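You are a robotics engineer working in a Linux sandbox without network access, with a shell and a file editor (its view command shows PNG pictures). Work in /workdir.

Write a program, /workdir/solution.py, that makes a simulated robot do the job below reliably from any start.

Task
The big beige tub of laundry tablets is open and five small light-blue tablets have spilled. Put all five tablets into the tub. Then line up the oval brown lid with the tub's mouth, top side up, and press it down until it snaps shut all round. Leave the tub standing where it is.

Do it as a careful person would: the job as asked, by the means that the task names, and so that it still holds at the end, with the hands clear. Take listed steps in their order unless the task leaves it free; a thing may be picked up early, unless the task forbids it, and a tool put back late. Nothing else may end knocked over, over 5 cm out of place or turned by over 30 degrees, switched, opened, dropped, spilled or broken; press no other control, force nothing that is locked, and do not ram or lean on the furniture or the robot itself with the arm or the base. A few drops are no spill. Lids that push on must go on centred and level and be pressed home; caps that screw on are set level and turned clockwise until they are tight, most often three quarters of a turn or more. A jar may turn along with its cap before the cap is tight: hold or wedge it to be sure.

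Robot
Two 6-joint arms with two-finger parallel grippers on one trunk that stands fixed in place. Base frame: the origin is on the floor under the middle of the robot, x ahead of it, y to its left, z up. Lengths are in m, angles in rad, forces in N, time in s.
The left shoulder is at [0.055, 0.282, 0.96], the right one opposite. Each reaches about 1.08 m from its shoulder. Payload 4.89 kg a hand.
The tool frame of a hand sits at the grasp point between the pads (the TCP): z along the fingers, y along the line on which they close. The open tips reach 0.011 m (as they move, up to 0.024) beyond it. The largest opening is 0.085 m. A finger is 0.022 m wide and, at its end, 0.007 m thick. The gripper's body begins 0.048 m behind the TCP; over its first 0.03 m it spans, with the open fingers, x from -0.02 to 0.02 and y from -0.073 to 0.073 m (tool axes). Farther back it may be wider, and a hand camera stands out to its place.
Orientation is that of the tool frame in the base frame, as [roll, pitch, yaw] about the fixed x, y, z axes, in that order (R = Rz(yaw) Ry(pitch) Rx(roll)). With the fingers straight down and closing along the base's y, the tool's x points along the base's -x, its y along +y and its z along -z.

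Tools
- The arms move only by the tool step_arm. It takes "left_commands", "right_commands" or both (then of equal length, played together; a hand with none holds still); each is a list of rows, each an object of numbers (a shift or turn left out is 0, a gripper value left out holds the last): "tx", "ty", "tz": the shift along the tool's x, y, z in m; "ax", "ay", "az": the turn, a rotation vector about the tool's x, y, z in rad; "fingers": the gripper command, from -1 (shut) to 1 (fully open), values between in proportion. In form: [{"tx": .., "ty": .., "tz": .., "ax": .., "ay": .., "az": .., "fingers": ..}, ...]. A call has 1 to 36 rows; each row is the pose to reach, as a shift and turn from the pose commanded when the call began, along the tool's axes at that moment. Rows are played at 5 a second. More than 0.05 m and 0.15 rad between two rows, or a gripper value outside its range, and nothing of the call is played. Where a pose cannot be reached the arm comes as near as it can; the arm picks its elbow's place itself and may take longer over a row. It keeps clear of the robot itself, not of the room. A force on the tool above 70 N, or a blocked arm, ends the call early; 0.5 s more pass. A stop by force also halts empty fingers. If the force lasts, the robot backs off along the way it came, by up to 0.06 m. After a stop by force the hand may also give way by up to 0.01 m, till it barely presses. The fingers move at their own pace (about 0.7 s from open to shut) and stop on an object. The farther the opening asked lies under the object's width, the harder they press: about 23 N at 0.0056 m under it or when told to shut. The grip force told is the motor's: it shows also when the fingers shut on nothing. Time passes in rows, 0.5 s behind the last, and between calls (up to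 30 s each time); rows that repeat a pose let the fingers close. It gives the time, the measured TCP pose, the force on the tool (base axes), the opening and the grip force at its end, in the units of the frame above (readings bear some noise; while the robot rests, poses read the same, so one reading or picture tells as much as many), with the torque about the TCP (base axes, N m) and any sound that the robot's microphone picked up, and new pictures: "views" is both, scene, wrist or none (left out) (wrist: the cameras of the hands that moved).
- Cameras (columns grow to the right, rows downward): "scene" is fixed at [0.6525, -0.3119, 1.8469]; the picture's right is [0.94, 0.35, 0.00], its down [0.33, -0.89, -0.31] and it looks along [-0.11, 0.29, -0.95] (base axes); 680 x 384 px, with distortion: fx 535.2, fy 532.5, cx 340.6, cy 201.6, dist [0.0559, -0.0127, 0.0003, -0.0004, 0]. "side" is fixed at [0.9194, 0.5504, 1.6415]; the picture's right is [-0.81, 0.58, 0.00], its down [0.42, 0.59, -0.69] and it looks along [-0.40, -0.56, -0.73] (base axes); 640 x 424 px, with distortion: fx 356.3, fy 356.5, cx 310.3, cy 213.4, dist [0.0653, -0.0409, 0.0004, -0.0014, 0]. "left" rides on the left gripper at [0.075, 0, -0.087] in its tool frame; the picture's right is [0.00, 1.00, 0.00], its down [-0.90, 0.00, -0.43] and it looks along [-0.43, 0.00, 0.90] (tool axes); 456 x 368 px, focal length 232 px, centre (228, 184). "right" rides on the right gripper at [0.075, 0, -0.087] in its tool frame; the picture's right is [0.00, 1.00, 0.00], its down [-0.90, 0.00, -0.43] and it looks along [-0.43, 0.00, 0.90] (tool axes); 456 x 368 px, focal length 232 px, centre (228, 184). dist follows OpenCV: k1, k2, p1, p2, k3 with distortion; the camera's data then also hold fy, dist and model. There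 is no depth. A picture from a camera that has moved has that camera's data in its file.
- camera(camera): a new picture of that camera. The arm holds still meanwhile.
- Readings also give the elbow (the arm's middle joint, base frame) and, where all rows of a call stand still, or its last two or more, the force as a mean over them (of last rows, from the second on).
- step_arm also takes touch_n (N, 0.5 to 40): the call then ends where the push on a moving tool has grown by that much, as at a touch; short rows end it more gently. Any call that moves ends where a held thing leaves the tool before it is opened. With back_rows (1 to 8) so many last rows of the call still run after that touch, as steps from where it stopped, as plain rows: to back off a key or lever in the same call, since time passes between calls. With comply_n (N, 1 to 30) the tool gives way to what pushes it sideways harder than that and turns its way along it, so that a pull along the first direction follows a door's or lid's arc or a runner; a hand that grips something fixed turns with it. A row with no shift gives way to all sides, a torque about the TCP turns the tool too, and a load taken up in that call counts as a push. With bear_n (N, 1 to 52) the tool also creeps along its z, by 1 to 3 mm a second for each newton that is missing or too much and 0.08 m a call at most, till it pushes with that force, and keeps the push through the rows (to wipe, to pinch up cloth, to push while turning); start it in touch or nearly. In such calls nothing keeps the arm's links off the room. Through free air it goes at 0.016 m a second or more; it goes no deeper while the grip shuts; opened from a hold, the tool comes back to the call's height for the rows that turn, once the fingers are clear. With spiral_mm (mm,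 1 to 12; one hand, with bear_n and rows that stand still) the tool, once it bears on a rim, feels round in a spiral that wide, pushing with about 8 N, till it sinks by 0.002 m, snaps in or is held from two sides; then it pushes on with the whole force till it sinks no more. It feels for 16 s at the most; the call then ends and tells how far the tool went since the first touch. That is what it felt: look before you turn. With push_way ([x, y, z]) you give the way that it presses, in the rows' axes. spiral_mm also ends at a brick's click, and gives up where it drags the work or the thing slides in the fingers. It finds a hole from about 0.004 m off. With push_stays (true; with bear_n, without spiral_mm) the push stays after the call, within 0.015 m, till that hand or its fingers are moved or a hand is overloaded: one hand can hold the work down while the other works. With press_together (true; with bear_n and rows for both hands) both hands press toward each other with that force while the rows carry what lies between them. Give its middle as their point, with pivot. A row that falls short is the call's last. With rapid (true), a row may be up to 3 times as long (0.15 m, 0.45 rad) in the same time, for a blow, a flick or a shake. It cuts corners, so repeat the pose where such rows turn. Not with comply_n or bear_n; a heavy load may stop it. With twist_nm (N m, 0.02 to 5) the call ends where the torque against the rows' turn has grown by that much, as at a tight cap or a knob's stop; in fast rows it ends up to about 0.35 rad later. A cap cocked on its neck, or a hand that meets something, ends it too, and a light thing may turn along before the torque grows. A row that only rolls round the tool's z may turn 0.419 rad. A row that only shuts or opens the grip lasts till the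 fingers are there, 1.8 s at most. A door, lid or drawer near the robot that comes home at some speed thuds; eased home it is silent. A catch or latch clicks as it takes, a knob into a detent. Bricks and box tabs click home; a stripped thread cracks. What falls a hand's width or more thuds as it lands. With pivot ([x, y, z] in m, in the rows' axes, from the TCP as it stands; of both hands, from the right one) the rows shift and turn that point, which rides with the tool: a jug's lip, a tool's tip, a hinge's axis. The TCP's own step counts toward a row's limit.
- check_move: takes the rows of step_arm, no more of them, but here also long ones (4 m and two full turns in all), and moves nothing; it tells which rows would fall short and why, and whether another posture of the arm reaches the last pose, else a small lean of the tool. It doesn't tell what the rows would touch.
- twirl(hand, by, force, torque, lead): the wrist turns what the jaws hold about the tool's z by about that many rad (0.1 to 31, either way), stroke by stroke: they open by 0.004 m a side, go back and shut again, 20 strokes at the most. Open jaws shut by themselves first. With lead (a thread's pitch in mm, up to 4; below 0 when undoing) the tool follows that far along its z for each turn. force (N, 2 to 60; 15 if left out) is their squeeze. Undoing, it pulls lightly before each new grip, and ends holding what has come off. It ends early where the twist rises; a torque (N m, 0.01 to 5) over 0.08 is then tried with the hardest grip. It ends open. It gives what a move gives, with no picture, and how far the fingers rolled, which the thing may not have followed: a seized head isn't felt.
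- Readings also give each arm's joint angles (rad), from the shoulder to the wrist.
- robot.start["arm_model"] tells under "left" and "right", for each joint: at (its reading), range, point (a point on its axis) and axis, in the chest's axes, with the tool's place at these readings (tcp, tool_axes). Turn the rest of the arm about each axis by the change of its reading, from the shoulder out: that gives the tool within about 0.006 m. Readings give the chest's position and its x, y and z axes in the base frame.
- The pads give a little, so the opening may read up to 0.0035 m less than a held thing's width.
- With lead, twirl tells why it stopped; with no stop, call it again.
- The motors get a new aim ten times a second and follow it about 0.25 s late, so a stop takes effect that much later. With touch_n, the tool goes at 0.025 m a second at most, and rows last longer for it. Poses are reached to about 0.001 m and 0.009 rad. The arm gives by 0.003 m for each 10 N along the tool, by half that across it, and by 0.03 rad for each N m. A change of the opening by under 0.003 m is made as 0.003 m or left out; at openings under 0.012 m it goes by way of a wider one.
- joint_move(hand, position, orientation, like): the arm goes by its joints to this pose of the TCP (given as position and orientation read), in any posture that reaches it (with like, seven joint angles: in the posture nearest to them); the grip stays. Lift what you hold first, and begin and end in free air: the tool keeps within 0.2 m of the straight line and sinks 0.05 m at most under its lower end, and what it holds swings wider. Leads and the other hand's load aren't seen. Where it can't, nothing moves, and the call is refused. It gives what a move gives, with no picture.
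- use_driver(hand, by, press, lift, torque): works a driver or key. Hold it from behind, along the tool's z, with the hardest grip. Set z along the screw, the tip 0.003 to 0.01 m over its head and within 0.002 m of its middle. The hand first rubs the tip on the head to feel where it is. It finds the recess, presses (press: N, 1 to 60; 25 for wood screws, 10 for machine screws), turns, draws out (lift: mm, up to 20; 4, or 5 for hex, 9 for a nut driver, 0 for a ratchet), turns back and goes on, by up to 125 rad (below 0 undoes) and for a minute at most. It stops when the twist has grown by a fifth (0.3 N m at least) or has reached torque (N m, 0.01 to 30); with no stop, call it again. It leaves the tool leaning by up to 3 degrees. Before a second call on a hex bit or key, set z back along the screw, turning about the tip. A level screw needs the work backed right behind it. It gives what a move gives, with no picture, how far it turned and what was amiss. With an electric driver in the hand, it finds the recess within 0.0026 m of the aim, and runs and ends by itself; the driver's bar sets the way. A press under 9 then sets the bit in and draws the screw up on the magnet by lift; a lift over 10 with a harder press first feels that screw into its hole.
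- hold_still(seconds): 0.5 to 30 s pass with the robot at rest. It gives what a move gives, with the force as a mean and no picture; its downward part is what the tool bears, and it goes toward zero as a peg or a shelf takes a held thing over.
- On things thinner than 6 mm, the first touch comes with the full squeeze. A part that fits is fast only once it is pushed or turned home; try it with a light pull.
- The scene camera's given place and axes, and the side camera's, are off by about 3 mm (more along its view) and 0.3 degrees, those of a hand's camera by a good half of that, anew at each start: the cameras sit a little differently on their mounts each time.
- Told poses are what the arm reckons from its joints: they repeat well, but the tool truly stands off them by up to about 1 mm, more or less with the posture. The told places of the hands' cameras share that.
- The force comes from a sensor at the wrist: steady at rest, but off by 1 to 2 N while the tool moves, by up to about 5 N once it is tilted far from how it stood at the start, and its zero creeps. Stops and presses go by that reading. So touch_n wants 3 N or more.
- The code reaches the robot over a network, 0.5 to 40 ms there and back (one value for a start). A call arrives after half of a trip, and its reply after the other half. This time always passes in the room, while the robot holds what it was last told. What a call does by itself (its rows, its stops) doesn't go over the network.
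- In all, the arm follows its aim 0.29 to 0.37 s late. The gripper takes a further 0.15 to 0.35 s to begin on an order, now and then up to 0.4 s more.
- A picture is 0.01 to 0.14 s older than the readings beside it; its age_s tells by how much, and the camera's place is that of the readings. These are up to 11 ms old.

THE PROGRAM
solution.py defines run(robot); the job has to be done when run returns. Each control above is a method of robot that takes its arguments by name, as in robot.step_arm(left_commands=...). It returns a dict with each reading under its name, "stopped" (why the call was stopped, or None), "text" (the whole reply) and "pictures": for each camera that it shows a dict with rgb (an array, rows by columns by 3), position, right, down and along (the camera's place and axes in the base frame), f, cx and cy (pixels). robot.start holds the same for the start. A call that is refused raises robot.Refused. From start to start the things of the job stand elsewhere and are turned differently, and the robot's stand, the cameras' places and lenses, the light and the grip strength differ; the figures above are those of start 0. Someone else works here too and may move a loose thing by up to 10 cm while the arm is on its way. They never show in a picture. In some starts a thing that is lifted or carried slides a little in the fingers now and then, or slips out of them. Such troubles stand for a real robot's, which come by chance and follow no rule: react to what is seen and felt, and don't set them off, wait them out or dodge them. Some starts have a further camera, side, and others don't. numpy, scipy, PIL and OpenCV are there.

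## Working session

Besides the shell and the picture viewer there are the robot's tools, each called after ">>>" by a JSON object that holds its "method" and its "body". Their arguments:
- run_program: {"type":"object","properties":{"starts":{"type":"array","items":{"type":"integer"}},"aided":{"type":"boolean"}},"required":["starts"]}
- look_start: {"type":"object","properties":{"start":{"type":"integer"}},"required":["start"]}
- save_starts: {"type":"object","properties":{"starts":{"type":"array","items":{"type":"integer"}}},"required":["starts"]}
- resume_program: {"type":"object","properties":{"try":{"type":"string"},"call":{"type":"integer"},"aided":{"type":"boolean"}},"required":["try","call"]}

Start 0 reads:
clock: 0.0
left_position: [0.4904, 0.2713, 1.2042]
left_orientation: [3.141, -0.002, 3.14]
left_ft_force: [0.0, 0.0, 0.0]
left_torque: [0.0, 0.0, 0.0]
left_grip_width: 0.0851
left_grip_force: 0.1
left_joint angles: [0.033, -0.12, 0.0, 1.527, 1.405, 1.571, 0.033]
left_elbow: [0.009, 0.4149, 1.382]
right_position: [0.3683, -0.1213, 1.2979]
right_orientation: [-3.14, -0.001, 3.141]
right_ft_force: [0.0, 0.0, 0.0]
right_torque: [0.0, 0.0, 0.0]
right_grip_width: 0.0851
right_grip_force: 0.1
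right_joint angles: [0.452, -0.119, 0.0, 1.274, 1.154, 1.573, 0.452]
right_elbow: [0.011, -0.436, 1.3819]
chest position: [-0.0001, -0.0001, 0.9601]
chest axes: [[1.0, -0.0002, 0.0], [0.0002, 1.0, 0.0], [0.0, 0.0, 1.0]]
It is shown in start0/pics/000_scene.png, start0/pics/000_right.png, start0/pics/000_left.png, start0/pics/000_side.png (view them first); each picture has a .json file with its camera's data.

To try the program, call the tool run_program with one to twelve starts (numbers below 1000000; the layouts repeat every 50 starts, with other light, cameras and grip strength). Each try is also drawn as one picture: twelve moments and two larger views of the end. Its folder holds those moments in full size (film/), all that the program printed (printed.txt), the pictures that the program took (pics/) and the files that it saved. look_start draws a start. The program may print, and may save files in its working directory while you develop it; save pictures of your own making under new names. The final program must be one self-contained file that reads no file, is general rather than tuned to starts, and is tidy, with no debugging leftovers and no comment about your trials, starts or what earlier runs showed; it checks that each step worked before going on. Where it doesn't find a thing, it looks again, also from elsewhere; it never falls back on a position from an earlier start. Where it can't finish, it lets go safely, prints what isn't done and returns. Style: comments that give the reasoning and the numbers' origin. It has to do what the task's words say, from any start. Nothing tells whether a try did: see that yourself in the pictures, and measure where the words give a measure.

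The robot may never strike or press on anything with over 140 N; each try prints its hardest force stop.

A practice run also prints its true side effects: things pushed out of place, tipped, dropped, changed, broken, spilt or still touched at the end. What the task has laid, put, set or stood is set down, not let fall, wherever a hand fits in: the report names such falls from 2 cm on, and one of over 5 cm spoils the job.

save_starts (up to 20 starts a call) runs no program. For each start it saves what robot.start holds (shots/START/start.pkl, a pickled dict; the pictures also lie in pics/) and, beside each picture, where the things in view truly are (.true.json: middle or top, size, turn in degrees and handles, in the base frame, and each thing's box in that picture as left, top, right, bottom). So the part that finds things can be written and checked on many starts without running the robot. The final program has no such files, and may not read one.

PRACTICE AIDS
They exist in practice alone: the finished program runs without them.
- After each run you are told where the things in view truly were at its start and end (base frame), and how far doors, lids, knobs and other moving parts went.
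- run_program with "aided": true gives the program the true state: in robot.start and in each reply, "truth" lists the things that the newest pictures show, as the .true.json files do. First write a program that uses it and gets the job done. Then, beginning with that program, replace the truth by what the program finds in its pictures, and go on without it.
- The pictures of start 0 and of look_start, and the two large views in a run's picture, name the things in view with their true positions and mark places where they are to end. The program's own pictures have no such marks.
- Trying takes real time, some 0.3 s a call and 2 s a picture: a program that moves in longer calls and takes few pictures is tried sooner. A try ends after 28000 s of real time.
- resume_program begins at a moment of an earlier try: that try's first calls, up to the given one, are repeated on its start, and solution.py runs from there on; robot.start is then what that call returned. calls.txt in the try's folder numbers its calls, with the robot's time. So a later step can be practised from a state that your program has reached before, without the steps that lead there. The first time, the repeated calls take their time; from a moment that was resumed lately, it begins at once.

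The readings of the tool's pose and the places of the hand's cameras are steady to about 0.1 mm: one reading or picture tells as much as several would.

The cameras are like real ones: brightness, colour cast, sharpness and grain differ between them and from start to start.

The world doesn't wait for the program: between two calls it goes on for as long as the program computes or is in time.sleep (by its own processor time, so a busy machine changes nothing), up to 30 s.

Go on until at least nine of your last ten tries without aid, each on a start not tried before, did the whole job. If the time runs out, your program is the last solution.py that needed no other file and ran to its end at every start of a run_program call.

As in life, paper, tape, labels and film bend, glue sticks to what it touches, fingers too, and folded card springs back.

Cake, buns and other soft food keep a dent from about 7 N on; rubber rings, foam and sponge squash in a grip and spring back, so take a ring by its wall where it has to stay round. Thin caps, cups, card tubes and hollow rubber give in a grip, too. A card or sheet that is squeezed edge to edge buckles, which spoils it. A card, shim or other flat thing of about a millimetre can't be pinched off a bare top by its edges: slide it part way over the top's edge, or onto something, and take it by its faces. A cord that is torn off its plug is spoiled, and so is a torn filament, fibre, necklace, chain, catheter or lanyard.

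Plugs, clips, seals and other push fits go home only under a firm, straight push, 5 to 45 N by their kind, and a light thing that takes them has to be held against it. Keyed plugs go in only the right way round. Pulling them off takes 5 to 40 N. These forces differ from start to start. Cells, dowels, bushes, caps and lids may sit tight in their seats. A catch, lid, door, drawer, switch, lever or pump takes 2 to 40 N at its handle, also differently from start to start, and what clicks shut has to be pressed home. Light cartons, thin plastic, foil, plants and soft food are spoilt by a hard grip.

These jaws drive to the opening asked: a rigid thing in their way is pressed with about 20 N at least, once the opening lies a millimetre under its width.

```bash
cd /workdir; ls -laR . | head -60; nproc; free -g; python3 -V; python3 -c "import cv2,scipy,numpy;print(cv2.__version__,scipy.__version__,numpy.__version__)"; for f in start0/pics/*.json; do echo $f; cat $f; echo; done
```

```text
.:
total 16
drwxr-xr-x  4 agent agent 4096 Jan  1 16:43 .
drwxr-xr-x 22 root  root  4096 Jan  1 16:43 ..
drwxr-xr-x  2 agent agent 4096 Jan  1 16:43 pics
drwxr-xr-x  3 agent agent 4096 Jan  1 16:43 start0

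./pics:
total 8
drwxr-xr-x 2 agent agent 4096 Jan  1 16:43 .
drwxr-xr-x 4 agent agent 4096 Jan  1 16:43 ..

./start0:
total 12
drwxr-xr-x 3 agent agent 4096 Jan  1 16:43 .
drwxr-xr-x 4 agent agent 4096 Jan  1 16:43 ..
drwxr-xr-x 2 agent agent 4096 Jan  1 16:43 pics

./start0/pics:
total 1224
drwxr-xr-x 2 agent agent   4096 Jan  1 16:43 .
drwxr-xr-x 3 agent agent   4096 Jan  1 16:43 ..
-rw-r--r-- 1 agent agent    195 Jan  1  1970 000_left.json
-rw-r--r-- 1 agent agent 237585 Jan  1  1970 000_left.png
-rw-r--r-- 1 agent agent    197 Jan  1  1970 000_right.json
-rw-r--r-- 1 agent agent 279842 Jan  1  1970 000_right.png
-rw-r--r-- 1 agent agent    274 Jan  1  1970 000_scene.json
-rw-r--r-- 1 agent agent 319072 Jan  1  1970 000_scene.png
-rw-r--r-- 1 agent agent    277 Jan  1  1970 000_side.json
-rw-r--r-- 1 agent agent 384509 Jan  1  1970 000_side.png
2
               total        used        free      shared  buff/cache   available
Mem:               3           0           3           0           0           3
Swap:              0           0           0
Python 3.13.15
4.12.0 1.16.1 2.3.5
start0/pics/000_left.json
{"position": [0.4143, 0.2717, 1.2913], "right": [0.0013, 1.0, 0.0007], "down": [0.9033, -0.0015, 0.4291], "along": [0.4291, 0.0001, -0.9033], "f": 232.3, "cx": 228.0, "cy": 184.0, "age_s": 0.055}
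start0/pics/000_right.json
{"position": [0.2927, -0.1214, 1.3856], "right": [0.0001, 1.0, -0.0006], "down": [0.9031, 0.0001, 0.4295], "along": [0.4295, -0.0005, -0.9031], "f": 232.3, "cx": 228.0, "cy": 184.0, "age_s": 0.054}
start0/pics/000_scene.json
{"position": [0.6525, -0.3119, 1.8469], "right": [0.9363, 0.3513, 0.0], "down": [0.334, -0.8902, -0.3098], "along": [-0.1088, 0.29, -0.9508], "f": 535.2, "cx": 340.6, "cy": 201.6, "fy": 532.5, "dist": [0.0559, -0.0127, 0.0003, -0.0004, 0], "model": "radial", "age_s": 0.036}
start0/pics/000_side.json
{"position": [0.9194, 0.5504, 1.6415], "right": [-0.8147, 0.5799, 0.0], "down": [0.4211, 0.5915, -0.6876], "along": [-0.3988, -0.5601, -0.7261], "f": 356.3, "cx": 310.3, "cy": 213.4, "fy": 356.5, "dist": [0.0653, -0.0409, 0.0004, -0.0014, 0], "model": "radial", "age_s": 0.024}
```

View /workdir/start0/pics/000_scene.png

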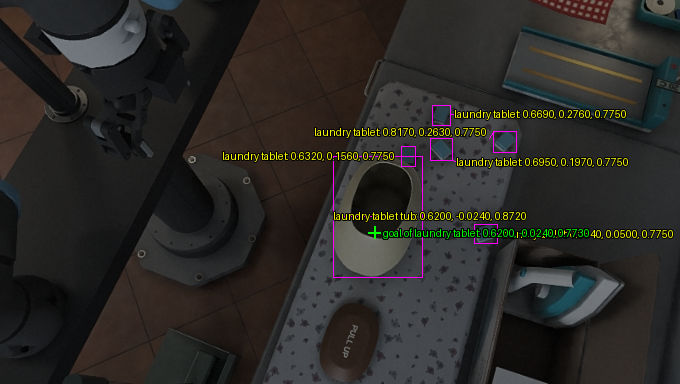

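View /workdir/start0/pics/000_side.png

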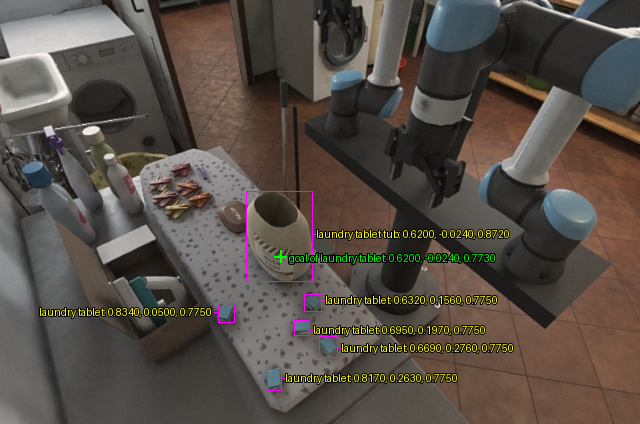

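View /workdir/start0/pics/000_left.png

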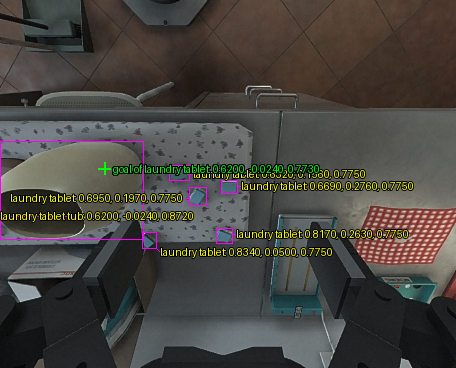

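View /workdir/start0/pics/000_right.png

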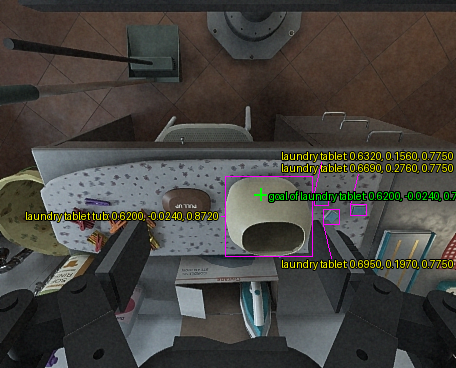

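>>> {"method": "save_starts", "body": {"starts": [0,1,2,3,4,5,6,7,8,9,10,11,12,13,14,15,16,17,18,19]}}

```text
shots/0: start.pkl, pics/000_scene.true.json, pics/000_right.true.json, pics/000_left.true.json, pics/000_side.true.json
shots/1: start.pkl, pics/000_scene.true.json, pics/000_right.true.json, pics/000_left.true.json, pics/000_side.true.json
shots/2: start.pkl, pics/000_scene.true.json, pics/000_right.true.json, pics/000_left.true.json, pics/000_side.true.json
shots/3: start.pkl, pics/000_scene.true.json, pics/000_right.true.json, pics/000_left.true.json, pics/000_side.true.json
shots/4: start.pkl, pics/000_scene.true.json, pics/000_right.true.json, pics/000_left.true.json, pics/000_side.true.json
shots/5: start.pkl, pics/000_scene.true.json, pics/000_right.true.json, pics/000_left.true.json, pics/000_side.true.json
shots/6: start.pkl, pics/000_scene.true.json, pics/000_right.true.json, pics/000_left.true.json, pics/000_side.true.json
shots/7: start.pkl, pics/000_scene.true.json, pics/000_right.true.json, pics/000_left.true.json, pics/000_side.true.json
shots/8: start.pkl, pics/000_scene.true.json, pics/000_right.true.json, pics/000_left.true.json, pics/000_side.true.json
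shots/9: start.pkl, pics/000_scene.true.json, pics/000_right.true.json, pics/000_left.true.json, pics/000_side.true.json
shots/10: start.pkl, pics/000_scene.true.json, pics/000_right.true.json, pics/000_left.true.json, pics/000_side.true.json
shots/11: start.pkl, pics/000_scene.true.json, pics/000_right.true.json, pics/000_left.true.json, pics/000_side.true.json
shots/12: start.pkl, pics/000_scene.true.json, pics/000_right.true.json, pics/000_left.true.json, pics/000_side.true.json
shots/13: start.pkl, pics/000_scene.true.json, pics/000_right.true.json, pics/000_left.true.json, pics/000_side.true.json
shots/14: start.pkl, pics/000_scene.true.json, pics/000_right.true.json, pics/000_left.true.json, pics/000_side.true.json
shots/15: start.pkl, pics/000_scene.true.json, pics/000_right.true.json, pics/000_left.true.json, pics/000_side.true.json
shots/16: start.pkl, pics/000_scene.true.json, pics/000_right.true.json, pics/000_left.true.json, pics/000_side.true.json
shots/17: start.pkl, pics/000_scene.true.json, pics/000_right.true.json, pics/000_left.true.json, pics/000_side.true.json
shots/18: start.pkl, pics/000_scene.true.json, pics/000_right.true.json, pics/000_left.true.json, pics/000_side.true.json
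shots/19: start.pkl, pics/000_scene.true.json, pics/000_right.true.json, pics/000_left.true.json, pics/000_side.true.json
```

>>> {"method": "look_start", "body": {"start": 1}}

```text
clock: 0.0
left_position: [0.4879, 0.277, 1.241]
left_orientation: [-3.142, 0.002, -3.14]
left_ft_force: [0.0, 0.0, 0.0]
left_torque: [0.0, 0.0, 0.0]
left_grip_width: 0.0853
left_grip_force: 0.1
left_joint angles: [0.021, -0.113, 0.0, 1.424, 1.312, 1.571, 0.023]
left_elbow: [0.012, 0.414, 1.382]
right_position: [0.3647, -0.1316, 1.2567]
right_orientation: [3.142, -0.002, -3.141]
right_ft_force: [0.0, 0.0, 0.0]
right_torque: [0.0, 0.0, 0.0]
right_grip_width: 0.0853
right_grip_force: 0.0
right_joint angles: [0.433, -0.178, 0.0, 1.436, 1.258, 1.571, 0.433]
right_elbow: [-0.011, -0.445, 1.3779]
chest position: [-0.0, -0.0, 0.9601]
chest axes: [[1.0, 0.0, 0.0], [0.0, 1.0, 0.0], [0.0, 0.0, 1.0]]
pictures: runs/002_start1/pics/000_scene.png, runs/002_start1/pics/000_right.png, runs/002_start1/pics/000_left.png, runs/002_start1/pics/000_side.png
```

>>> {"method": "save_starts", "body": {"starts": [20,21,22,23,24,25,26,27,28,29,30,31,32,33,34,35,36,37,38,39]}}

```text
shots/20: start.pkl, pics/000_scene.true.json, pics/000_right.true.json, pics/000_left.true.json, pics/000_side.true.json
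shots/21: start.pkl, pics/000_scene.true.json, pics/000_right.true.json, pics/000_left.true.json, pics/000_side.true.json
shots/22: start.pkl, pics/000_scene.true.json, pics/000_right.true.json, pics/000_left.true.json, pics/000_side.true.json
shots/23: start.pkl, pics/000_scene.true.json, pics/000_right.true.json, pics/000_left.true.json, pics/000_side.true.json
shots/24: start.pkl, pics/000_scene.true.json, pics/000_right.true.json, pics/000_left.true.json, pics/000_side.true.json
shots/25: start.pkl, pics/000_scene.true.json, pics/000_right.true.json, pics/000_left.true.json, pics/000_side.true.json
shots/26: start.pkl, pics/000_scene.true.json, pics/000_right.true.json, pics/000_left.true.json, pics/000_side.true.json
shots/27: start.pkl, pics/000_scene.true.json, pics/000_right.true.json, pics/000_left.true.json, pics/000_side.true.json
shots/28: start.pkl, pics/000_scene.true.json, pics/000_right.true.json, pics/000_left.true.json, pics/000_side.true.json
shots/29: start.pkl, pics/000_scene.true.json, pics/000_right.true.json, pics/000_left.true.json, pics/000_side.true.json
shots/30: start.pkl, pics/000_scene.true.json, pics/000_right.true.json, pics/000_left.true.json, pics/000_side.true.json
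shots/31: start.pkl, pics/000_scene.true.json, pics/000_right.true.json, pics/000_left.true.json, pics/000_side.true.json
shots/32: start.pkl, pics/000_scene.true.json, pics/000_right.true.json, pics/000_left.true.json, pics/000_side.true.json
shots/33: start.pkl, pics/000_scene.true.json, pics/000_right.true.json, pics/000_left.true.json, pics/000_side.true.json
shots/34: start.pkl, pics/000_scene.true.json, pics/000_right.true.json, pics/000_left.true.json, pics/000_side.true.json
shots/35: start.pkl, pics/000_scene.true.json, pics/000_right.true.json, pics/000_left.true.json, pics/000_side.true.json
shots/36: start.pkl, pics/000_scene.true.json, pics/000_right.true.json, pics/000_left.true.json, pics/000_side.true.json
shots/37: start.pkl, pics/000_scene.true.json, pics/000_right.true.json, pics/000_left.true.json, pics/000_side.true.json
shots/38: start.pkl, pics/000_scene.true.json, pics/000_right.true.json, pics/000_left.true.json, pics/000_side.true.json
shots/39: start.pkl, pics/000_scene.true.json, pics/000_right.true.json, pics/000_left.true.json, pics/000_side.true.json
```

```bash
cd /workdir; ls shots/0 shots/0/pics; for f in shots/0/pics/*.true.json; do echo $f; cat $f; echo; done; python3 -c "
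import pickle
d=pickle.load(open('shots/0/start.pkl','rb'))
for k,v in d.items():
    if k=='pictures':
        for c,p in v.items(): print(c,{a:(b if a!='rgb' else b.shape) for a,b in p.items()})
    else: print(k,repr(v))
"
```

```text
shots/0:
pics
start.pkl

shots/0/pics:
000_left.json
000_left.png
000_left.true.json
000_right.json
000_right.png
000_right.true.json
000_scene.json
000_scene.png
000_scene.true.json
000_side.json
000_side.png
000_side.true.json
shots/0/pics/000_left.true.json
{"time_s": 0.0, "things": [{"name": "laundry tablet", "centre": [0.817, 0.263, 0.775], "size": [0.038, 0.028, 0.018], "yaw": -114.0, "tilt": 0, "foot_top_z": [0.766, 0.784], "box": [216, 228, 232, 243]}, {"name": "laundry tablet tub", "centre": [0.62, -0.024, 0.872], "size": [0.216, 0.146, 0.212], "yaw": 91.0, "tilt": 0, "foot_top_z": [0.766, 0.978], "box": [0, 141, 143, 239]}, {"name": "laundry tablet", "centre": [0.695, 0.197, 0.775], "size": [0.038, 0.028, 0.018], "yaw": 148.0, "tilt": 0, "foot_top_z": [0.766, 0.784], "box": [189, 187, 206, 205]}, {"name": "laundry tablet", "centre": [0.669, 0.276, 0.775], "size": [0.038, 0.028, 0.018], "yaw": 91.0, "tilt": 0, "foot_top_z": [0.766, 0.784], "box": [221, 180, 237, 193]}, {"name": "laundry tablet", "centre": [0.834, 0.05, 0.775], "size": [0.038, 0.028, 0.018], "yaw": 40.0, "tilt": 0, "foot_top_z": [0.766, 0.784], "box": [142, 232, 156, 248]}, {"name": "laundry tablet", "centre": [0.632, 0.156, 0.775], "size": [0.038, 0.028, 0.018], "yaw": 103.0, "tilt": 0, "foot_top_z": [0.766, 0.784], "box": [169, 165, 189, 180]}]}
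shots/0/pics/000_right.true.json
{"time_s": 0.0, "things": [{"name": "laundry tablet", "centre": [0.817, 0.263, 0.775], "size": [0.038, 0.028, 0.018], "yaw": -114.0, "tilt": 0, "foot_top_z": [0.766, 0.784]}, {"name": "laundry tablet tub", "centre": [0.62, -0.024, 0.872], "size": [0.216, 0.146, 0.212], "yaw": 91.0, "tilt": 0, "foot_top_z": [0.766, 0.978], "box": [225, 176, 312, 256]}, {"name": "laundry tablet", "centre": [0.695, 0.197, 0.775], "size": [0.038, 0.028, 0.018], "yaw": 148.0, "tilt": 0, "foot_top_z": [0.766, 0.784], "box": [323, 209, 339, 224]}, {"name": "laundry tablet", "centre": [0.669, 0.276, 0.775], "size": [0.038, 0.028, 0.018], "yaw": 91.0, "tilt": 0, "foot_top_z": [0.766, 0.784], "box": [350, 204, 366, 215]}, {"name": "laundry tablet", "centre": [0.834, 0.05, 0.775], "size": [0.038, 0.028, 0.018], "yaw": 40.0, "tilt": 0, "foot_top_z": [0.766, 0.784]}, {"name": "laundry tablet", "centre": [0.632, 0.156, 0.775], "size": [0.038, 0.028, 0.018], "yaw": 103.0, "tilt": 0, "foot_top_z": [0.766, 0.784], "box": [314, 193, 328, 205]}]}
shots/0/pics/000_scene.true.json
{"time_s": 0.0, "things": [{"name": "laundry tablet", "centre": [0.817, 0.263, 0.775], "size": [0.038, 0.028, 0.018], "yaw": -114.0, "tilt": 0, "foot_top_z": [0.766, 0.784], "box": [493, 131, 516, 152]}, {"name": "laundry tablet tub", "centre": [0.62, -0.024, 0.872], "size": [0.216, 0.146, 0.212], "yaw": 91.0, "tilt": 0, "foot_top_z": [0.766, 0.978], "box": [333, 156, 422, 277]}, {"name": "laundry tablet", "centre": [0.695, 0.197, 0.775], "size": [0.038, 0.028, 0.018], "yaw": 148.0, "tilt": 0, "foot_top_z": [0.766, 0.784], "box": [430, 138, 452, 160]}, {"name": "laundry tablet", "centre": [0.669, 0.276, 0.775], "size": [0.038, 0.028, 0.018], "yaw": 91.0, "tilt": 0, "foot_top_z": [0.766, 0.784], "box":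 [432, 105, 450, 125]}, {"name": "laundry tablet", "centre": [0.834, 0.05, 0.775], "size": [0.038, 0.028, 0.018], "yaw": 40.0, "tilt": 0, "foot_top_z": [0.766, 0.784], "box": [474, 224, 497, 243]}, {"name": "laundry tablet", "centre": [0.632, 0.156, 0.775], "size": [0.038, 0.028, 0.018], "yaw": 103.0, "tilt": 0, "foot_top_z": [0.766, 0.784], "box": [401, 146, 415, 166]}]}
shots/0/pics/000_side.true.json
{"time_s": 0.0, "things": [{"name": "laundry tablet", "centre": [0.817, 0.263, 0.775], "size": [0.038, 0.028, 0.018], "yaw": -114.0, "tilt": 0, "foot_top_z": [0.766, 0.784], "box": [267, 369, 281, 390]}, {"name": "laundry tablet tub", "centre": [0.62, -0.024, 0.872], "size": [0.216, 0.146, 0.212], "yaw": 91.0, "tilt": 0, "foot_top_z": [0.766, 0.978], "box": [246, 191, 312, 281]}, {"name": "laundry tablet", "centre": [0.695, 0.197, 0.775], "size": [0.038, 0.028, 0.018], "yaw": 148.0, "tilt": 0, "foot_top_z": [0.766, 0.784], "box": [294, 320, 309, 335]}, {"name": "laundry tablet", "centre": [0.669, 0.276, 0.775], "size": [0.038, 0.028, 0.018], "yaw": 91.0, "tilt": 0, "foot_top_z": [0.766, 0.784], "box": [319, 336, 337, 357]}, {"name": "laundry tablet", "centre": [0.834, 0.05, 0.775], "size": [0.038, 0.028, 0.018], "yaw": 40.0, "tilt": 0, "foot_top_z": [0.766, 0.784], "box": [218, 305, 234, 322]}, {"name": "laundry tablet", "centre": [0.632, 0.156, 0.775], "size": [0.038, 0.028, 0.018], "yaw": 103.0, "tilt": 0, "foot_top_z": [0.766, 0.784], "box": [304, 294, 321, 311]}]}
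stopped None
text 'clock: 0.0\nleft_position: [0.4904, 0.2713, 1.2042]\nleft_orientation: [3.141, -0.002, 3.14]\nleft_ft_force: [0.0, 0.0, 0.0]\nleft_torque: [0.0, 0.0, 0.0]\nleft_grip_width: 0.0851\nleft_grip_force: 0.1\nleft_joint angles: [0.033, -0.12, 0.0, 1.527, 1.405, 1.571, 0.033]\nleft_elbow: [0.009, 0.4149, 1.382]\nright_position: [0.3683, -0.1213, 1.2979]\nright_orientation: [-3.14, -0.001, 3.141]\nright_ft_force: [0.0, 0.0, 0.0]\nright_torque: [0.0, 0.0, 0.0]\nright_grip_width: 0.0851\nright_grip_force: 0.1\nright_joint angles: [0.452, -0.119, 0.0, 1.274, 1.154, 1.573, 0.452]\nright_elbow: [0.011, -0.436, 1.3819]\nchest position: [-0.0001, -0.0001, 0.9601]\nchest axes: [[1.0, -0.0002, 0.0], [0.0002, 1.0, 0.0], [0.0, 0.0, 1.0]]'
clock 0.0
left_position [0.4904, 0.2713, 1.2042]
left_orientation [3.141, -0.002, 3.14]
left_ft_force [0.0, 0.0, 0.0]
left_torque [0.0, 0.0, 0.0]
left_grip_width 0.0851
left_grip_force 0.1
left_joint angles [0.033, -0.12, 0.0, 1.527, 1.405, 1.571, 0.033]
left_elbow [0.009, 0.4149, 1.382]
right_position [0.3683, -0.1213, 1.2979]
right_orientation [-3.14, -0.001, 3.141]
right_ft_force [0.0, 0.0, 0.0]
right_torque [0.0, 0.0, 0.0]
right_grip_width 0.0851
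right_grip_force 0.1
right_joint angles [0.452, -0.119, 0.0, 1.274, 1.154, 1.573, 0.452]
right_elbow [0.011, -0.436, 1.3819]
chest position [-0.0001, -0.0001, 0.9601]
chest axes [[1.0, -0.0002, 0.0], [0.0002, 1.0, 0.0], [0.0, 0.0, 1.0]]
scene {'position': array([ 0.6525, -0.3119,  1.8469]), 'right': array([0.9363, 0.3513, 0.    ]), 'down': array([ 0.334 , -0.8902, -0.3098]), 'along': array([-0.1088,  0.29  , -0.9508]), 'f': 535.2, 'cx': 340.6, 'cy': 201.6, 'fy': 532.5, 'dist': array([ 0.0559, -0.0127,  0.0003, -0.0004,  0.    ]), 'model': 'radial', 'age_s': 0.036, 'rgb': (384, 680, 3)}
right {'position': array([ 0.2927, -0.1214,  1.3856]), 'right': array([ 1.e-04,  1.e+00, -6.e-04]), 'down': array([9.031e-01, 1.000e-04, 4.295e-01]), 'along': array([ 4.295e-01, -5.000e-04, -9.031e-01]), 'f': 232.3, 'cx': 228.0, 'cy': 184.0, 'age_s': 0.054, 'rgb': (368, 456, 3)}
left {'position': array([0.4143, 0.2717, 1.2913]), 'right': array([1.3e-03, 1.0e+00, 7.0e-04]), 'down': array([ 0.9033, -0.0015,  0.4291]), 'along': array([ 4.291e-01,  1.000e-04, -9.033e-01]), 'f': 232.3, 'cx': 228.0, 'cy': 184.0, 'age_s': 0.055, 'rgb': (368, 456, 3)}
side {'position': array([0.9194, 0.5504, 1.6415]), 'right': array([-0.8147,  0.5799,  0.    ]), 'down': array([ 0.4211,  0.5915, -0.6876]), 'along': array([-0.3988, -0.5601, -0.7261]), 'f': 356.3, 'cx': 310.3, 'cy': 213.4, 'fy': 356.5, 'dist': array([ 0.0653, -0.0409,  0.0004, -0.0014,  0.    ]), 'model': 'radial', 'age_s': 0.024, 'rgb': (424, 640, 3)}
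arm_model {'left': {'at': [0.03403, -0.12078, 0.0, 1.52664, 1.40464, 1.57097, 0.03299], 'range': [[-2.96706, 2.96706], [-1.65806, 1.95477], [0.0, 0.0], [0.03491, 2.86234], [-1.15192, 4.76475], [-2.96706, 2.96706], [-3.05433, 3.05433]], 'point': [[0.06, 0.42, 0.0], [0.0553, 0.2821, 0.0], [0.0553, 0.2821, 0.0], [0.0086, 0.4147, 0.4219], [0.3951, 0.4016, 0.4862], [0.3908, 0.2747, 0.4862], [0.4906, 0.2713, 0.3861]], 'axis': [[0.0, 0.0, -1.0], [0.0339, 0.9994, 0.0], [0.0, 0.0, 0.0], [0.0339, 0.9994, 0.0], [-0.0339, -0.9994, 0.0], [0.9994, -0.0339, -0.0014], [0.0014, -0.0002, 1.0]], 'slides': [False, False, False, False, False, False, False], 'tcp': [0.4904, 0.2713, 0.2441], 'tool_axes': [[-1.0, 0.0009, 0.0014], [0.0009, 1.0, 0.0002], [-0.0014, 0.0002, -1.0]]}, 'right': {'at': [0.45256, -0.11921, 0.0, 1.27496, 1.15436, 1.57167, 0.45187], 'range': [[-2.96706, 2.96706], [-1.65806, 1.95477], [0.0, 0.0], [0.03491, 2.86234], [-1.15192, 4.76475], [-2.96706, 2.96706], [-3.05433, 3.05433]], 'point': [[0.06, -0.42, 0.0], [-0.0003, -0.2959, 0.0], [-0.0003, -0.2959, 0.0], [0.0115, -0.4358, 0.422], [0.3341, -0.279, 0.5801], [0.2786, -0.1647, 0.5801], [0.3684, -0.1212, 0.4799]], 'axis': [[0.0, 0.0, 1.0], [-0.4372, 0.8993, 0.0], [0.0, 0.0, 0.0], [-0.4372, 0.8993, 0.0], [0.4372, -0.8993, 0.0], [-0.8993, -0.4372, 0.0015], [-0.0009, -0.0015, -1.0]], 'slides': [False, False, False, False, False, False, False], 'tcp': [0.3683, -0.1214, 0.3379], 'tool_axes': [[-1.0, -0.0007, 0.0009], [-0.0007, 1.0, -0.0015], [-0.0009, -0.0015, -1.0]]}}
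```

>>> {"method": "save_starts", "body": {"starts": [40,41,42,43,44,45,46,47,48,49]}}

```text
shots/40: start.pkl, pics/000_scene.true.json, pics/000_right.true.json, pics/000_left.true.json, pics/000_side.true.json
shots/41: start.pkl, pics/000_scene.true.json, pics/000_right.true.json, pics/000_left.true.json, pics/000_side.true.json
shots/42: start.pkl, pics/000_scene.true.json, pics/000_right.true.json, pics/000_left.true.json, pics/000_side.true.json
shots/43: start.pkl, pics/000_scene.true.json, pics/000_right.true.json, pics/000_left.true.json, pics/000_side.true.json
shots/44: start.pkl, pics/000_scene.true.json, pics/000_right.true.json, pics/000_left.true.json, pics/000_side.true.json
shots/45: start.pkl, pics/000_scene.true.json, pics/000_right.true.json, pics/000_left.true.json, pics/000_side.true.json
shots/46: start.pkl, pics/000_scene.true.json, pics/000_right.true.json, pics/000_left.true.json, pics/000_side.true.json
shots/47: start.pkl, pics/000_scene.true.json, pics/000_right.true.json, pics/000_left.true.json, pics/000_side.true.json
shots/48: start.pkl, pics/000_scene.true.json, pics/000_right.true.json, pics/000_left.true.json, pics/000_side.true.json
shots/49: start.pkl, pics/000_scene.true.json, pics/000_right.true.json, pics/000_left.true.json, pics/000_side.true.json
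```

```bash
cd /workdir; cat > summ.py <<'E'
import pickle,json,glob,numpy as np
for s in range(50):
    try: d=pickle.load(open(f'shots/{s}/start.pkl','rb'))
    except Exception as e: continue
    th={}
    for f in glob.glob(f'shots/{s}/pics/*.true.json'):
        for t in json.load(open(f))['things']:
            th[(t['name'],tuple(t['centre']))]=t
    print(s,list(d['pictures']),[p['rgb'].shape[:2] for p in d['pictures'].values()],'chest',d['chest position'],'L',d['left_position'],'R',d['right_position'],'scene',d['pictures']['scene']['position'])
    for k,t in sorted(th.items()): print('   ',t['name'],t['centre'],t['size'],t['yaw'],t['tilt'],t['foot_top_z'])
E
python3 summ.py | head -150
```

```text
0 ['scene', 'right', 'left', 'side'] [(384, 680), (368, 456), (368, 456), (424, 640)] chest [-0.0001, -0.0001, 0.9601] L [0.4904, 0.2713, 1.2042] R [0.3683, -0.1213, 1.2979] scene [ 0.6525 -0.3119  1.8469]
    laundry tablet [0.632, 0.156, 0.775] [0.038, 0.028, 0.018] 103.0 0 [0.766, 0.784]
    laundry tablet [0.669, 0.276, 0.775] [0.038, 0.028, 0.018] 91.0 0 [0.766, 0.784]
    laundry tablet [0.695, 0.197, 0.775] [0.038, 0.028, 0.018] 148.0 0 [0.766, 0.784]
    laundry tablet [0.817, 0.263, 0.775] [0.038, 0.028, 0.018] -114.0 0 [0.766, 0.784]
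    laundry tablet [0.834, 0.05, 0.775] [0.038, 0.028, 0.018] 40.0 0 [0.766, 0.784]
    laundry tablet tub [0.62, -0.024, 0.872] [0.216, 0.146, 0.212] 91.0 0 [0.766, 0.978]
1 ['scene', 'right', 'left', 'side'] [(384, 680), (368, 456), (368, 456), (424, 640)] chest [-0.0, -0.0, 0.9601] L [0.4879, 0.277, 1.241] R [0.3647, -0.1316, 1.2567] scene [ 0.7962 -0.0967  1.852 ]
    laundry tablet [0.62, 0.244, 0.775] [0.038, 0.028, 0.018] -124.0 0 [0.766, 0.784]
    laundry tablet [0.624, 0.125, 0.775] [0.038, 0.028, 0.018] 89.0 0 [0.766, 0.784]
    laundry tablet [0.629, 0.03, 0.775] [0.038, 0.028, 0.018] -25.0 0 [0.766, 0.784]
    laundry tablet [0.727, 0.174, 0.775] [0.038, 0.028, 0.018] 3.0 0 [0.766, 0.784]
    laundry tablet [0.815, 0.146, 0.775] [0.038, 0.028, 0.018] -141.0 0 [0.766, 0.784]
    laundry tablet tub [0.792, -0.052, 0.872] [0.216, 0.146, 0.212] -125.0 0 [0.766, 0.978]
2 ['scene', 'right', 'left', 'side'] [(384, 680), (368, 456), (368, 456), (424, 640)] chest [0.0001, 0.0001, 0.9601] L [0.5636, 0.4115, 1.1981] R [0.3842, -0.0528, 1.2412] scene [0.8899 0.274  1.7853]
    laundry tablet [0.558, 0.016, 0.775] [0.038, 0.028, 0.018] -133.0 0 [0.766, 0.784]
    laundry tablet [0.582, 0.264, 0.775] [0.038, 0.028, 0.018] 24.0 0 [0.766, 0.784]
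    laundry tablet [0.648, 0.347, 0.775] [0.038, 0.028, 0.018] 18.0 0 [0.766, 0.784]
    laundry tablet [0.802, 0.284, 0.775] [0.038, 0.028, 0.018] 24.0 0 [0.766, 0.784]
    laundry tablet [0.837, 0.214, 0.775] [0.038, 0.028, 0.018] -84.0 0 [0.766, 0.784]
    laundry tablet tub [0.695, 0.042, 0.872] [0.216, 0.146, 0.212] 92.0 0 [0.766, 0.978]
3 ['scene', 'right', 'left', 'side'] [(384, 680), (368, 456), (368, 456), (424, 640)] chest [-0.0001, 0.0001, 0.9601] L [0.4217, 0.2177, 1.2746] R [0.4396, -0.1786, 1.2623] scene [ 0.688  -0.2937  1.8159]
    laundry tablet [0.632, 0.255, 0.775] [0.038, 0.028, 0.018] -120.0 0 [0.766, 0.784]
    laundry tablet [0.64, 0.153, 0.775] [0.038, 0.028, 0.018] -87.0 0 [0.766, 0.784]
    laundry tablet [0.643, 0.059, 0.775] [0.038, 0.028, 0.018] -180.0 0 [0.766, 0.784]
    laundry tablet [0.77, 0.233, 0.775] [0.038, 0.028, 0.018] -25.0 0 [0.766, 0.784]
    laundry tablet [0.861, 0.111, 0.775] [0.038, 0.028, 0.018] -145.0 0 [0.766, 0.784]
    laundry tablet tub [0.75, 0.01, 0.872] [0.216, 0.146, 0.212] -90.0 0 [0.766, 0.978]
4 ['scene', 'right', 'left', 'side'] [(384, 680), (368, 456), (368, 456), (424, 640)] chest [0.0, -0.0001, 0.9599] L [0.5308, 0.3872, 1.2341] R [0.386, -0.0406, 1.2447] scene [0.9324 0.1275 1.8482]
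    laundry tablet [0.654, 0.281, 0.775] [0.038, 0.028, 0.018] -6.0 0 [0.766, 0.784]
    laundry tablet [0.745, 0.337, 0.775] [0.038, 0.028, 0.018] 122.0 0 [0.766, 0.784]
    laundry tablet [0.805, 0.222, 0.775] [0.038, 0.028, 0.018] -176.0 0 [0.766, 0.784]
    laundry tablet [0.911, 0.335, 0.775] [0.038, 0.028, 0.018] -42.0 0 [0.766, 0.784]
    laundry tablet [0.925, 0.24, 0.775] [0.038, 0.028, 0.018] -106.0 0 [0.766, 0.784]
    laundry tablet tub [0.775, 0.067, 0.872] [0.216, 0.146, 0.212] -23.0 0 [0.766, 0.978]
5 ['scene', 'right', 'left', 'side'] [(384, 680), (368, 456), (368, 456), (424, 640)] chest [-0.0, 0.0001, 0.9601] L [0.4656, 0.3123, 1.2018] R [0.378, -0.0889, 1.2317] scene [0.723  0.0157 1.8427]
    laundry tablet [0.608, 0.289, 0.775] [0.038, 0.028, 0.018] -68.0 0 [0.766, 0.784]
    laundry tablet [0.626, 0.135, 0.775] [0.038, 0.028, 0.018] 23.0 0 [0.766, 0.784]
    laundry tablet [0.816, 0.185, 0.775] [0.038, 0.028, 0.018] -151.0 0 [0.766, 0.784]
    laundry tablet [0.842, 0.254, 0.775] [0.038, 0.028, 0.018] -97.0 0 [0.766, 0.784]
    laundry tablet [0.875, 0.12, 0.775] [0.038, 0.028, 0.018] 114.0 0 [0.766, 0.784]
    laundry tablet tub [0.778, -0.019, 0.872] [0.216, 0.146, 0.212] -176.0 0 [0.766, 0.978]
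6 ['scene', 'right', 'left', 'side'] [(384, 680), (368, 456), (368, 456), (424, 640)] chest [-0.0002, -0.0001, 0.9601] L [0.4955, 0.2633, 1.2131] R [0.3782, -0.09, 1.2572] scene [0.5826 0.0266 1.8721]
    laundry tablet [0.608, 0.186, 0.775] [0.038, 0.028, 0.018] 16.0 0 [0.766, 0.784]
    laundry tablet [0.608, 0.246, 0.775] [0.038, 0.028, 0.018] 22.0 0 [0.766, 0.784]
    laundry tablet [0.752, 0.233, 0.775] [0.038, 0.028, 0.018] -61.0 0 [0.766, 0.784]
    laundry tablet [0.82, 0.217, 0.775] [0.038, 0.028, 0.018] 130.0 0 [0.766, 0.784]
    laundry tablet [0.885, 0.196, 0.775] [0.038, 0.028, 0.018] 145.0 0 [0.766, 0.784]
    laundry tablet tub [0.773, -0.018, 0.872] [0.216, 0.146, 0.212] 158.0 0 [0.766, 0.978]
7 ['scene', 'right', 'left', 'side'] [(384, 680), (368, 456), (368, 456), (424, 640)] chest [-0.0, 0.0002, 0.9601] L [0.4732, 0.3007, 1.2612] R [0.3604, -0.1437, 1.2649] scene [ 0.8636 -0.1824  1.8428]
    laundry tablet [0.594, -0.008, 0.775] [0.038, 0.028, 0.018] 109.0 0 [0.766, 0.784]
    laundry tablet [0.656, 0.139, 0.775] [0.038, 0.028, 0.018] 8.0 0 [0.766, 0.784]
    laundry tablet [0.706, 0.246, 0.775] [0.038, 0.028, 0.018] -76.0 0 [0.766, 0.784]
    laundry tablet [0.779, 0.185, 0.775] [0.038, 0.028, 0.018] -142.0 0 [0.766, 0.784]
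    laundry tablet [0.862, 0.236, 0.775] [0.038, 0.028, 0.018] 36.0 0 [0.766, 0.784]
    laundry tablet tub [0.773, -0.015, 0.872] [0.216, 0.146, 0.212] -105.0 0 [0.766, 0.978]
8 ['scene', 'right', 'left', 'side'] [(384, 680), (368, 456), (368, 456), (424, 640)] chest [-0.0001, -0.0002, 0.9601] L [0.4807, 0.2883, 1.195] R [0.447, -0.1583, 1.2134] scene [0.7824 0.0409 1.8424]
    laundry tablet [0.621, 0.012, 0.775] [0.038, 0.028, 0.018] -3.0 0 [0.766, 0.784]
    laundry tablet [0.663, 0.146, 0.775] [0.038, 0.028, 0.018] 82.0 0 [0.766, 0.784]
    laundry tablet [0.736, 0.127, 0.775] [0.038, 0.028, 0.018] 20.0 0 [0.766, 0.784]
    laundry tablet [0.813, 0.231, 0.775] [0.038, 0.028, 0.018] -159.0 0 [0.766, 0.784]
    laundry tablet [0.815, 0.124, 0.775] [0.038, 0.028, 0.018] 154.0 0 [0.766, 0.784]
    laundry tablet tub [0.782, -0.008, 0.872] [0.216, 0.146, 0.212] 11.0 0 [0.766, 0.978]
9 ['scene', 'right', 'left', 'side'] [(384, 680), (368, 456), (368, 456), (424, 640)] chest [0.0, 0.0001, 0.9598] L [0.344, 0.1795, 1.2896] R [0.3799, -0.082, 1.246] scene [0.8281 0.0429 1.8353]
    laundry tablet [0.556, 0.275, 0.775] [0.038, 0.028, 0.018] -138.0 0 [0.766, 0.784]
    laundry tablet [0.575, 0.075, 0.775] [0.038, 0.028, 0.018] -20.0 0 [0.766, 0.784]
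    laundry tablet [0.628, 0.201, 0.775] [0.038, 0.028, 0.018] 138.0 0 [0.766, 0.784]
    laundry tablet [0.683, 0.278, 0.775] [0.038, 0.028, 0.018] 55.0 0 [0.766, 0.784]
    laundry tablet [0.806, -0.033, 0.775] [0.038, 0.028, 0.018] -87.0 0 [0.766, 0.784]
    laundry tablet tub [0.7, 0.01, 0.872] [0.216, 0.146, 0.212] -90.0 0 [0.766, 0.978]
10 ['scene', 'right', 'left', 'side'] [(384, 680), (368, 456), (368, 456), (424, 640)] chest [0.0002, -0.0, 0.9601] L [0.5512, 0.3104, 1.1908] R [0.3625, -0.1359, 1.2893] scene [0.5885 0.3148 1.878 ]
    laundry tablet [0.617, 0.137, 0.775] [0.038, 0.028, 0.018] -14.0 0 [0.766, 0.784]
    laundry tablet [0.713, 0.087, 0.775] [0.038, 0.028, 0.018] -12.0 0 [0.766, 0.784]
    laundry tablet [0.787, 0.083, 0.775] [0.038, 0.028, 0.018] -171.0 0 [0.766, 0.784]
    laundry tablet [0.855, 0.106, 0.775] [0.038, 0.028, 0.018] 72.0 0 [0.766, 0.784]
    laundry tablet [0.87, 0.299, 0.775] [0.038, 0.028, 0.018] -55.0 0 [0.766, 0.784]
    laundry tablet tub [0.717, -0.068, 0.872] [0.216, 0.146, 0.212] -5.0 0 [0.766, 0.978]
11 ['scene', 'right', 'left', 'side'] [(384, 680), (368, 456), (368, 456), (424, 640)] chest [-0.0, -0.0002, 0.96] L [0.5194, 0.3148, 1.226] R [0.367, -0.1258, 1.2696] scene [0.7997 0.1705 1.8661]
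    laundry tablet [0.682, 0.226, 0.775] [0.038, 0.028, 0.018] 103.0 0 [0.766, 0.784]
    laundry tablet [0.725, 0.296, 0.775] [0.038, 0.028, 0.018] 22.0 0 [0.766, 0.784]
    laundry tablet [0.797, 0.169, 0.775] [0.038, 0.028, 0.018] -80.0 0 [0.766, 0.784]
    laundry tablet [0.808, 0.261, 0.775] [0.038, 0.028, 0.018] -86.0 0 [0.766, 0.784]
    laundry tablet [0.916, 0.228, 0.775] [0.038, 0.028, 0.018] -19.0 0 [0.766, 0.784]
    laundry tablet tub [0.774, 0.027, 0.872] [0.216, 0.146, 0.212] -164.0 0 [0.766, 0.978]
12 ['scene', 'right', 'left', 'side'] [(384, 680), (368, 456), (368, 456), (424, 640)] chest [0.0, 0.0001, 0.96] L [0.4114, 0.2352, 1.2697] R [0.378, -0.0867, 1.2542] scene [ 0.725  -0.2501  1.8478]
    laundry tablet [0.655, 0.296, 0.775] [0.038, 0.028, 0.018] 10.0 0 [0.766, 0.784]
    laundry tablet [0.701, 0.232, 0.775] [0.038, 0.028, 0.018] -126.0 0 [0.766, 0.784]
    laundry tablet [0.774, 0.254, 0.775] [0.038, 0.028, 0.018] -145.0 0 [0.766, 0.784]
    laundry tablet [0.878, 0.25, 0.775] [0.038, 0.028, 0.018] 165.0 0 [0.766, 0.784]
    laundry tablet [0.917, 0.097, 0.775] [0.038, 0.028, 0.018] 31.0 0 [0.766, 0.784]
    laundry tablet tub [0.735, 0.041, 0.872] [0.216, 0.146, 0.212] 25.0 0 [0.766, 0.978]
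13 ['scene', 'right', 'left', 'side'] [(384, 680), (368, 456), (368, 456), (424, 640)] chest [-0.0, 0.0002, 0.9598] L [0.4787, 0.2909, 1.2204] R [0.3763, -0.0949, 1.2762] scene [ 0.7577 -0.1691  1.8576]
    laundry tablet [0.636, 0.216, 0.775] [0.038, 0.028, 0.018] 36.0 0 [0.766, 0.784]
    laundry tablet [0.702, 0.129, 0.775] [0.038, 0.028, 0.018] -8.0 0 [0.766, 0.784]
    laundry tablet [0.721, 0.229, 0.775] [0.038, 0.028, 0.018] -172.0 0 [0.766, 0.784]
    laundry tablet [0.79, 0.22, 0.775] [0.038, 0.028, 0.018] -60.0 0 [0.766, 0.784]
    laundry tablet [0.85, 0.193, 0.775] [0.038, 0.028, 0.018] 7.0 0 [0.766, 0.784]
    laundry tablet tub [0.813, -0.034, 0.872] [0.216, 0.146, 0.212] -76.0 0 [0.766, 0.978]
14 ['scene', 'right', 'left', 'side'] [(384, 680), (368, 456), (368, 456), (424, 640)] chest [-0.0, -0.0, 0.9598] L [0.4377, 0.1825, 1.2541] R [0.428, -0.2036, 1.2621] scene [0.6914 0.0359 1.8727]
    laundry tablet [0.594, 0.213, 0.775] [0.038, 0.028, 0.018] 138.0 0 [0.766, 0.784]
    laundry tablet [0.623, 0.002, 0.775] [0.038, 0.028, 0.018] -151.0 0 [0.766, 0.784]
    laundry tablet [0.754, 0.177, 0.775] [0.038, 0.028, 0.018] -1.0 0 [0.766, 0.784]
    laundry tablet [0.856, 0.227, 0.775] [0.038, 0.028, 0.018] 74.0 0 [0.766, 0.784]
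    laundry tablet [0.872, 0.012, 0.775] [0.038, 0.028, 0.018] 46.0 0 [0.766, 0.784]
    laundry tablet tub [0.75, -0.04, 0.872] [0.216, 0.146, 0.212] -90.0 0 [0.766, 0.978]
15 ['scene', 'right', 'left', 'side'] [(384, 680), (368, 456), (368, 456), (424, 640)] chest [-0.0001, 0.0, 0.96] L [0.402, 0.2517, 1.298] R [0.4394, -0.1787, 1.2321] scene [ 0.8642 -0.1738  1.8306]
    laundry tablet [0.613, 0.085, 0.775] [0.038, 0.028, 0.018] 167.0 0 [0.766, 0.784]
    laundry tablet [0.625, 0.29, 0.775] [0.038, 0.028, 0.018] 145.0 0 [0.766, 0.784]
    laundry tablet [0.651, 0.188, 0.775] [0.038, 0.028, 0.018] -126.0 0 [0.766, 0.784]
    laundry tablet [0.777, 0.215, 0.775] [0.038, 0.028, 0.018] -78.0 0 [0.766, 0.784]
    laundry tablet [0.782, 0.155, 0.775] [0.038, 0.028, 0.018] -52.0 0 [0.766, 0.784]
    laundry tablet tub [0.69, -0.041, 0.872] [0.216, 0.146, 0.212] -174.0 0 [0.766, 0.978]
16 ['scene', 'right', 'left', 'side'] [(384, 680), (368, 456), (368, 456), (424, 640)] chest [0.0, 0.0001, 0.9601] L [0.3665, 0.1264, 1.2578] R [0.4483, -0.154, 1.2361] scene [0.62   0.0986 1.854 ]
    laundry tablet [0.639, 0.178, 0.775] [0.038, 0.028, 0.018] -111.0 0 [0.766, 0.784]
    laundry tablet [0.696, 0.094, 0.775] [0.038, 0.028, 0.018] 119.0 0 [0.766, 0.784]
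    laundry tablet [0.715, 0.216, 0.775] [0.038, 0.028, 0.018] -66.0 0 [0.766, 0.784]
    laundry tablet [0.877, -0.003, 0.775] [0.038, 0.028, 0.018] 104.0 0 [0.766, 0.784]
    laundry tablet [0.886, 0.118, 0.775] [0.038, 0.028, 0.018] 138.0 0 [0.766, 0.784]
    laundry tablet tub [0.666, -0.081, 0.872] [0.216, 0.146, 0.212] -63.0 0 [0.766, 0.978]
17 ['scene', 'right', 'left', 'side'] [(384, 680), (368, 456), (368, 456), (424, 640)] chest [0.0001, 0.0001, 0.96] L [0.52, 0.2095, 1.2104] R [0.3758, -0.0952, 1.243] scene [ 0.5413 -0.0247  1.8186]
    laundry tablet [0.574, 0.072, 0.775] [0.038, 0.028, 0.018] 54.0 0 [0.766, 0.784]
    laundry tablet [0.653, 0.269, 0.775] [0.038, 0.028, 0.018] -157.0 0 [0.766, 0.784]
    laundry tablet [0.654, 0.169, 0.775] [0.038, 0.028, 0.018] 78.0 0 [0.766, 0.784]
    laundry tablet [0.793, 0.187, 0.775] [0.038, 0.028, 0.018] 24.0 0 [0.766, 0.784]
    laundry tablet [0.81, 0.106, 0.775] [0.038, 0.028, 0.018] 89.0 0 [0.766, 0.784]
    laundry tablet tub [0.704, -0.065, 0.872] [0.216, 0.146, 0.212] 170.0 0 [0.766, 0.978]
18 ['scene', 'right', 'left', 'side'] [(384, 680), (368, 456), (368, 456), (424, 640)] chest [-0.0001, 0.0001, 0.9599] L [0.4907, 0.2708, 1.2325] R [0.4573, -0.1266, 1.2036] scene [ 0.5689 -0.0543  1.8375]
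    laundry tablet [0.547, 0.284, 0.775] [0.038, 0.028, 0.018] -168.0 0 [0.766, 0.784]
    laundry tablet [0.701, 0.247, 0.775] [0.038, 0.028, 0.018] 123.0 0 [0.766, 0.784]
    laundry tablet [0.757, 0.184, 0.775] [0.038, 0.028, 0.018] -83.0 0 [0.766, 0.784]
    laundry tablet [0.769, 0.258, 0.775] [0.038, 0.028, 0.018] 127.0 0 [0.766, 0.784]
    laundry tablet [0.83, 0.235, 0.775] [0.038, 0.028, 0.018] 117.0 0 [0.766, 0.784]
    laundry tablet tub [0.643, 0.041, 0.872] [0.216, 0.146, 0.212] -3.0 0 [0.766, 0.978]
19 ['scene', 'right', 'left', 'side'] [(384, 680), (368, 456), (368, 456), (424, 640)] chest [0.0002, 0.0002, 0.96] L [0.4371, 0.1833, 1.2214] R [0.4545, -0.136, 1.22] scene [ 0.8746 -0.1446  1.793 ]
    laundry tablet [0.655, 0.232, 0.775] [0.038, 0.028, 0.018] 91.0 0 [0.766, 0.784]
    laundry tablet [0.756, 0.097, 0.775] [0.038, 0.028, 0.018] 156.0 0 [0.766, 0.784]
    laundry tablet [0.818, 0.25, 0.775] [0.038, 0.028, 0.018] -101.0 0 [0.766, 0.784]
    laundry tablet [0.835, 0.189, 0.775] [0.038, 0.028, 0.018] -51.0 0 [0.766, 0.784]
    laundry tablet [0.838, 0.111, 0.775] [0.038, 0.028, 0.018] 58.0 0 [0.766, 0.784]
    laundry tablet tub [0.707, -0.056, 0.872] [0.216, 0.146, 0.212] 12.0 0 [0.766, 0.978]
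20 ['scene', 'right', 'left', 'side'] [(384, 680), (368, 456), (368, 456), (424, 640)] chest [0.0001, 0.0002, 0.96] L [0.4274, 0.2055, 1.2732] R [0.3771, -0.0912, 1.247] scene [0.6505 0.0407 1.8809]
    laundry tablet [0.609, 0.102, 0.775] [0.038, 0.028, 0.018] 81.0 0 [0.766, 0.784]
    laundry tablet [0.692, 0.283, 0.775] [0.038, 0.028, 0.018] -108.0 0 [0.766, 0.784]
    laundry tablet [0.718, 0.168, 0.775] [0.038, 0.028, 0.018] -162.0 0 [0.766, 0.784]
    laundry tablet [0.74, 0.342, 0.775] [0.038, 0.028, 0.018] -55.0 0 [0.766, 0.784]
    laundry tablet [0.79, 0.206, 0.775] [0.038, 0.028, 0.018] 36.0 0 [0.766, 0.784]
    laundry tablet tub [0.747, 0.022, 0.872] [0.216, 0.146, 0.212] -88.0 0 [0.766, 0.978]
21 ['scene', 'right', 'left', 'side'] [(384, 680), (368, 456), (368, 456), (424, 640)] chest [-0.0002, 0.0001, 0.9601] L [0.4274, 0.2065, 1.2437] R [0.3798, -0.082, 1.2278] scene [0.8288 0.0426 1.8352]
    laundry tablet [0.648, 0.237, 0.775] [0.038, 0.028, 0.018] 168.0 0 [0.766, 0.784]
    laundry tablet [0.712, 0.185, 0.775] [0.038, 0.028, 0.018] 73.0 0 [0.766, 0.784]Traceback (most recent call last):
  File "/workdir/summ.py", line 9, in <module>
    print(s,list(d['pictures']),[p['rgb'].shape[:2] for p in d['pictures'].values()],'chest',d['chest position'],'L',d['left_position'],'R',d['right_position'],'scene',d['pictures']['scene']['position'])
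    ~~~~~^^^^^^^^^^^^^^^^^^^^^^^^^^^^^^^^^^^^^^^^^^^^^^^^^^^^^^^^^^^^^^^^^^^^^^^^^^^^^^^^^^^^^^^^^^^^^^^^^^^^^^^^^^^^^^^^^^^^^^^^^^^^^^^^^^^^^^^^^^^^^^^^^^^^^^^^^^^^^^^^^^^^^^^^^^^^^^^^^^^^^^^^^^^^^^^^^^
BrokenPipeError: [Errno 32] Broken pipe
```

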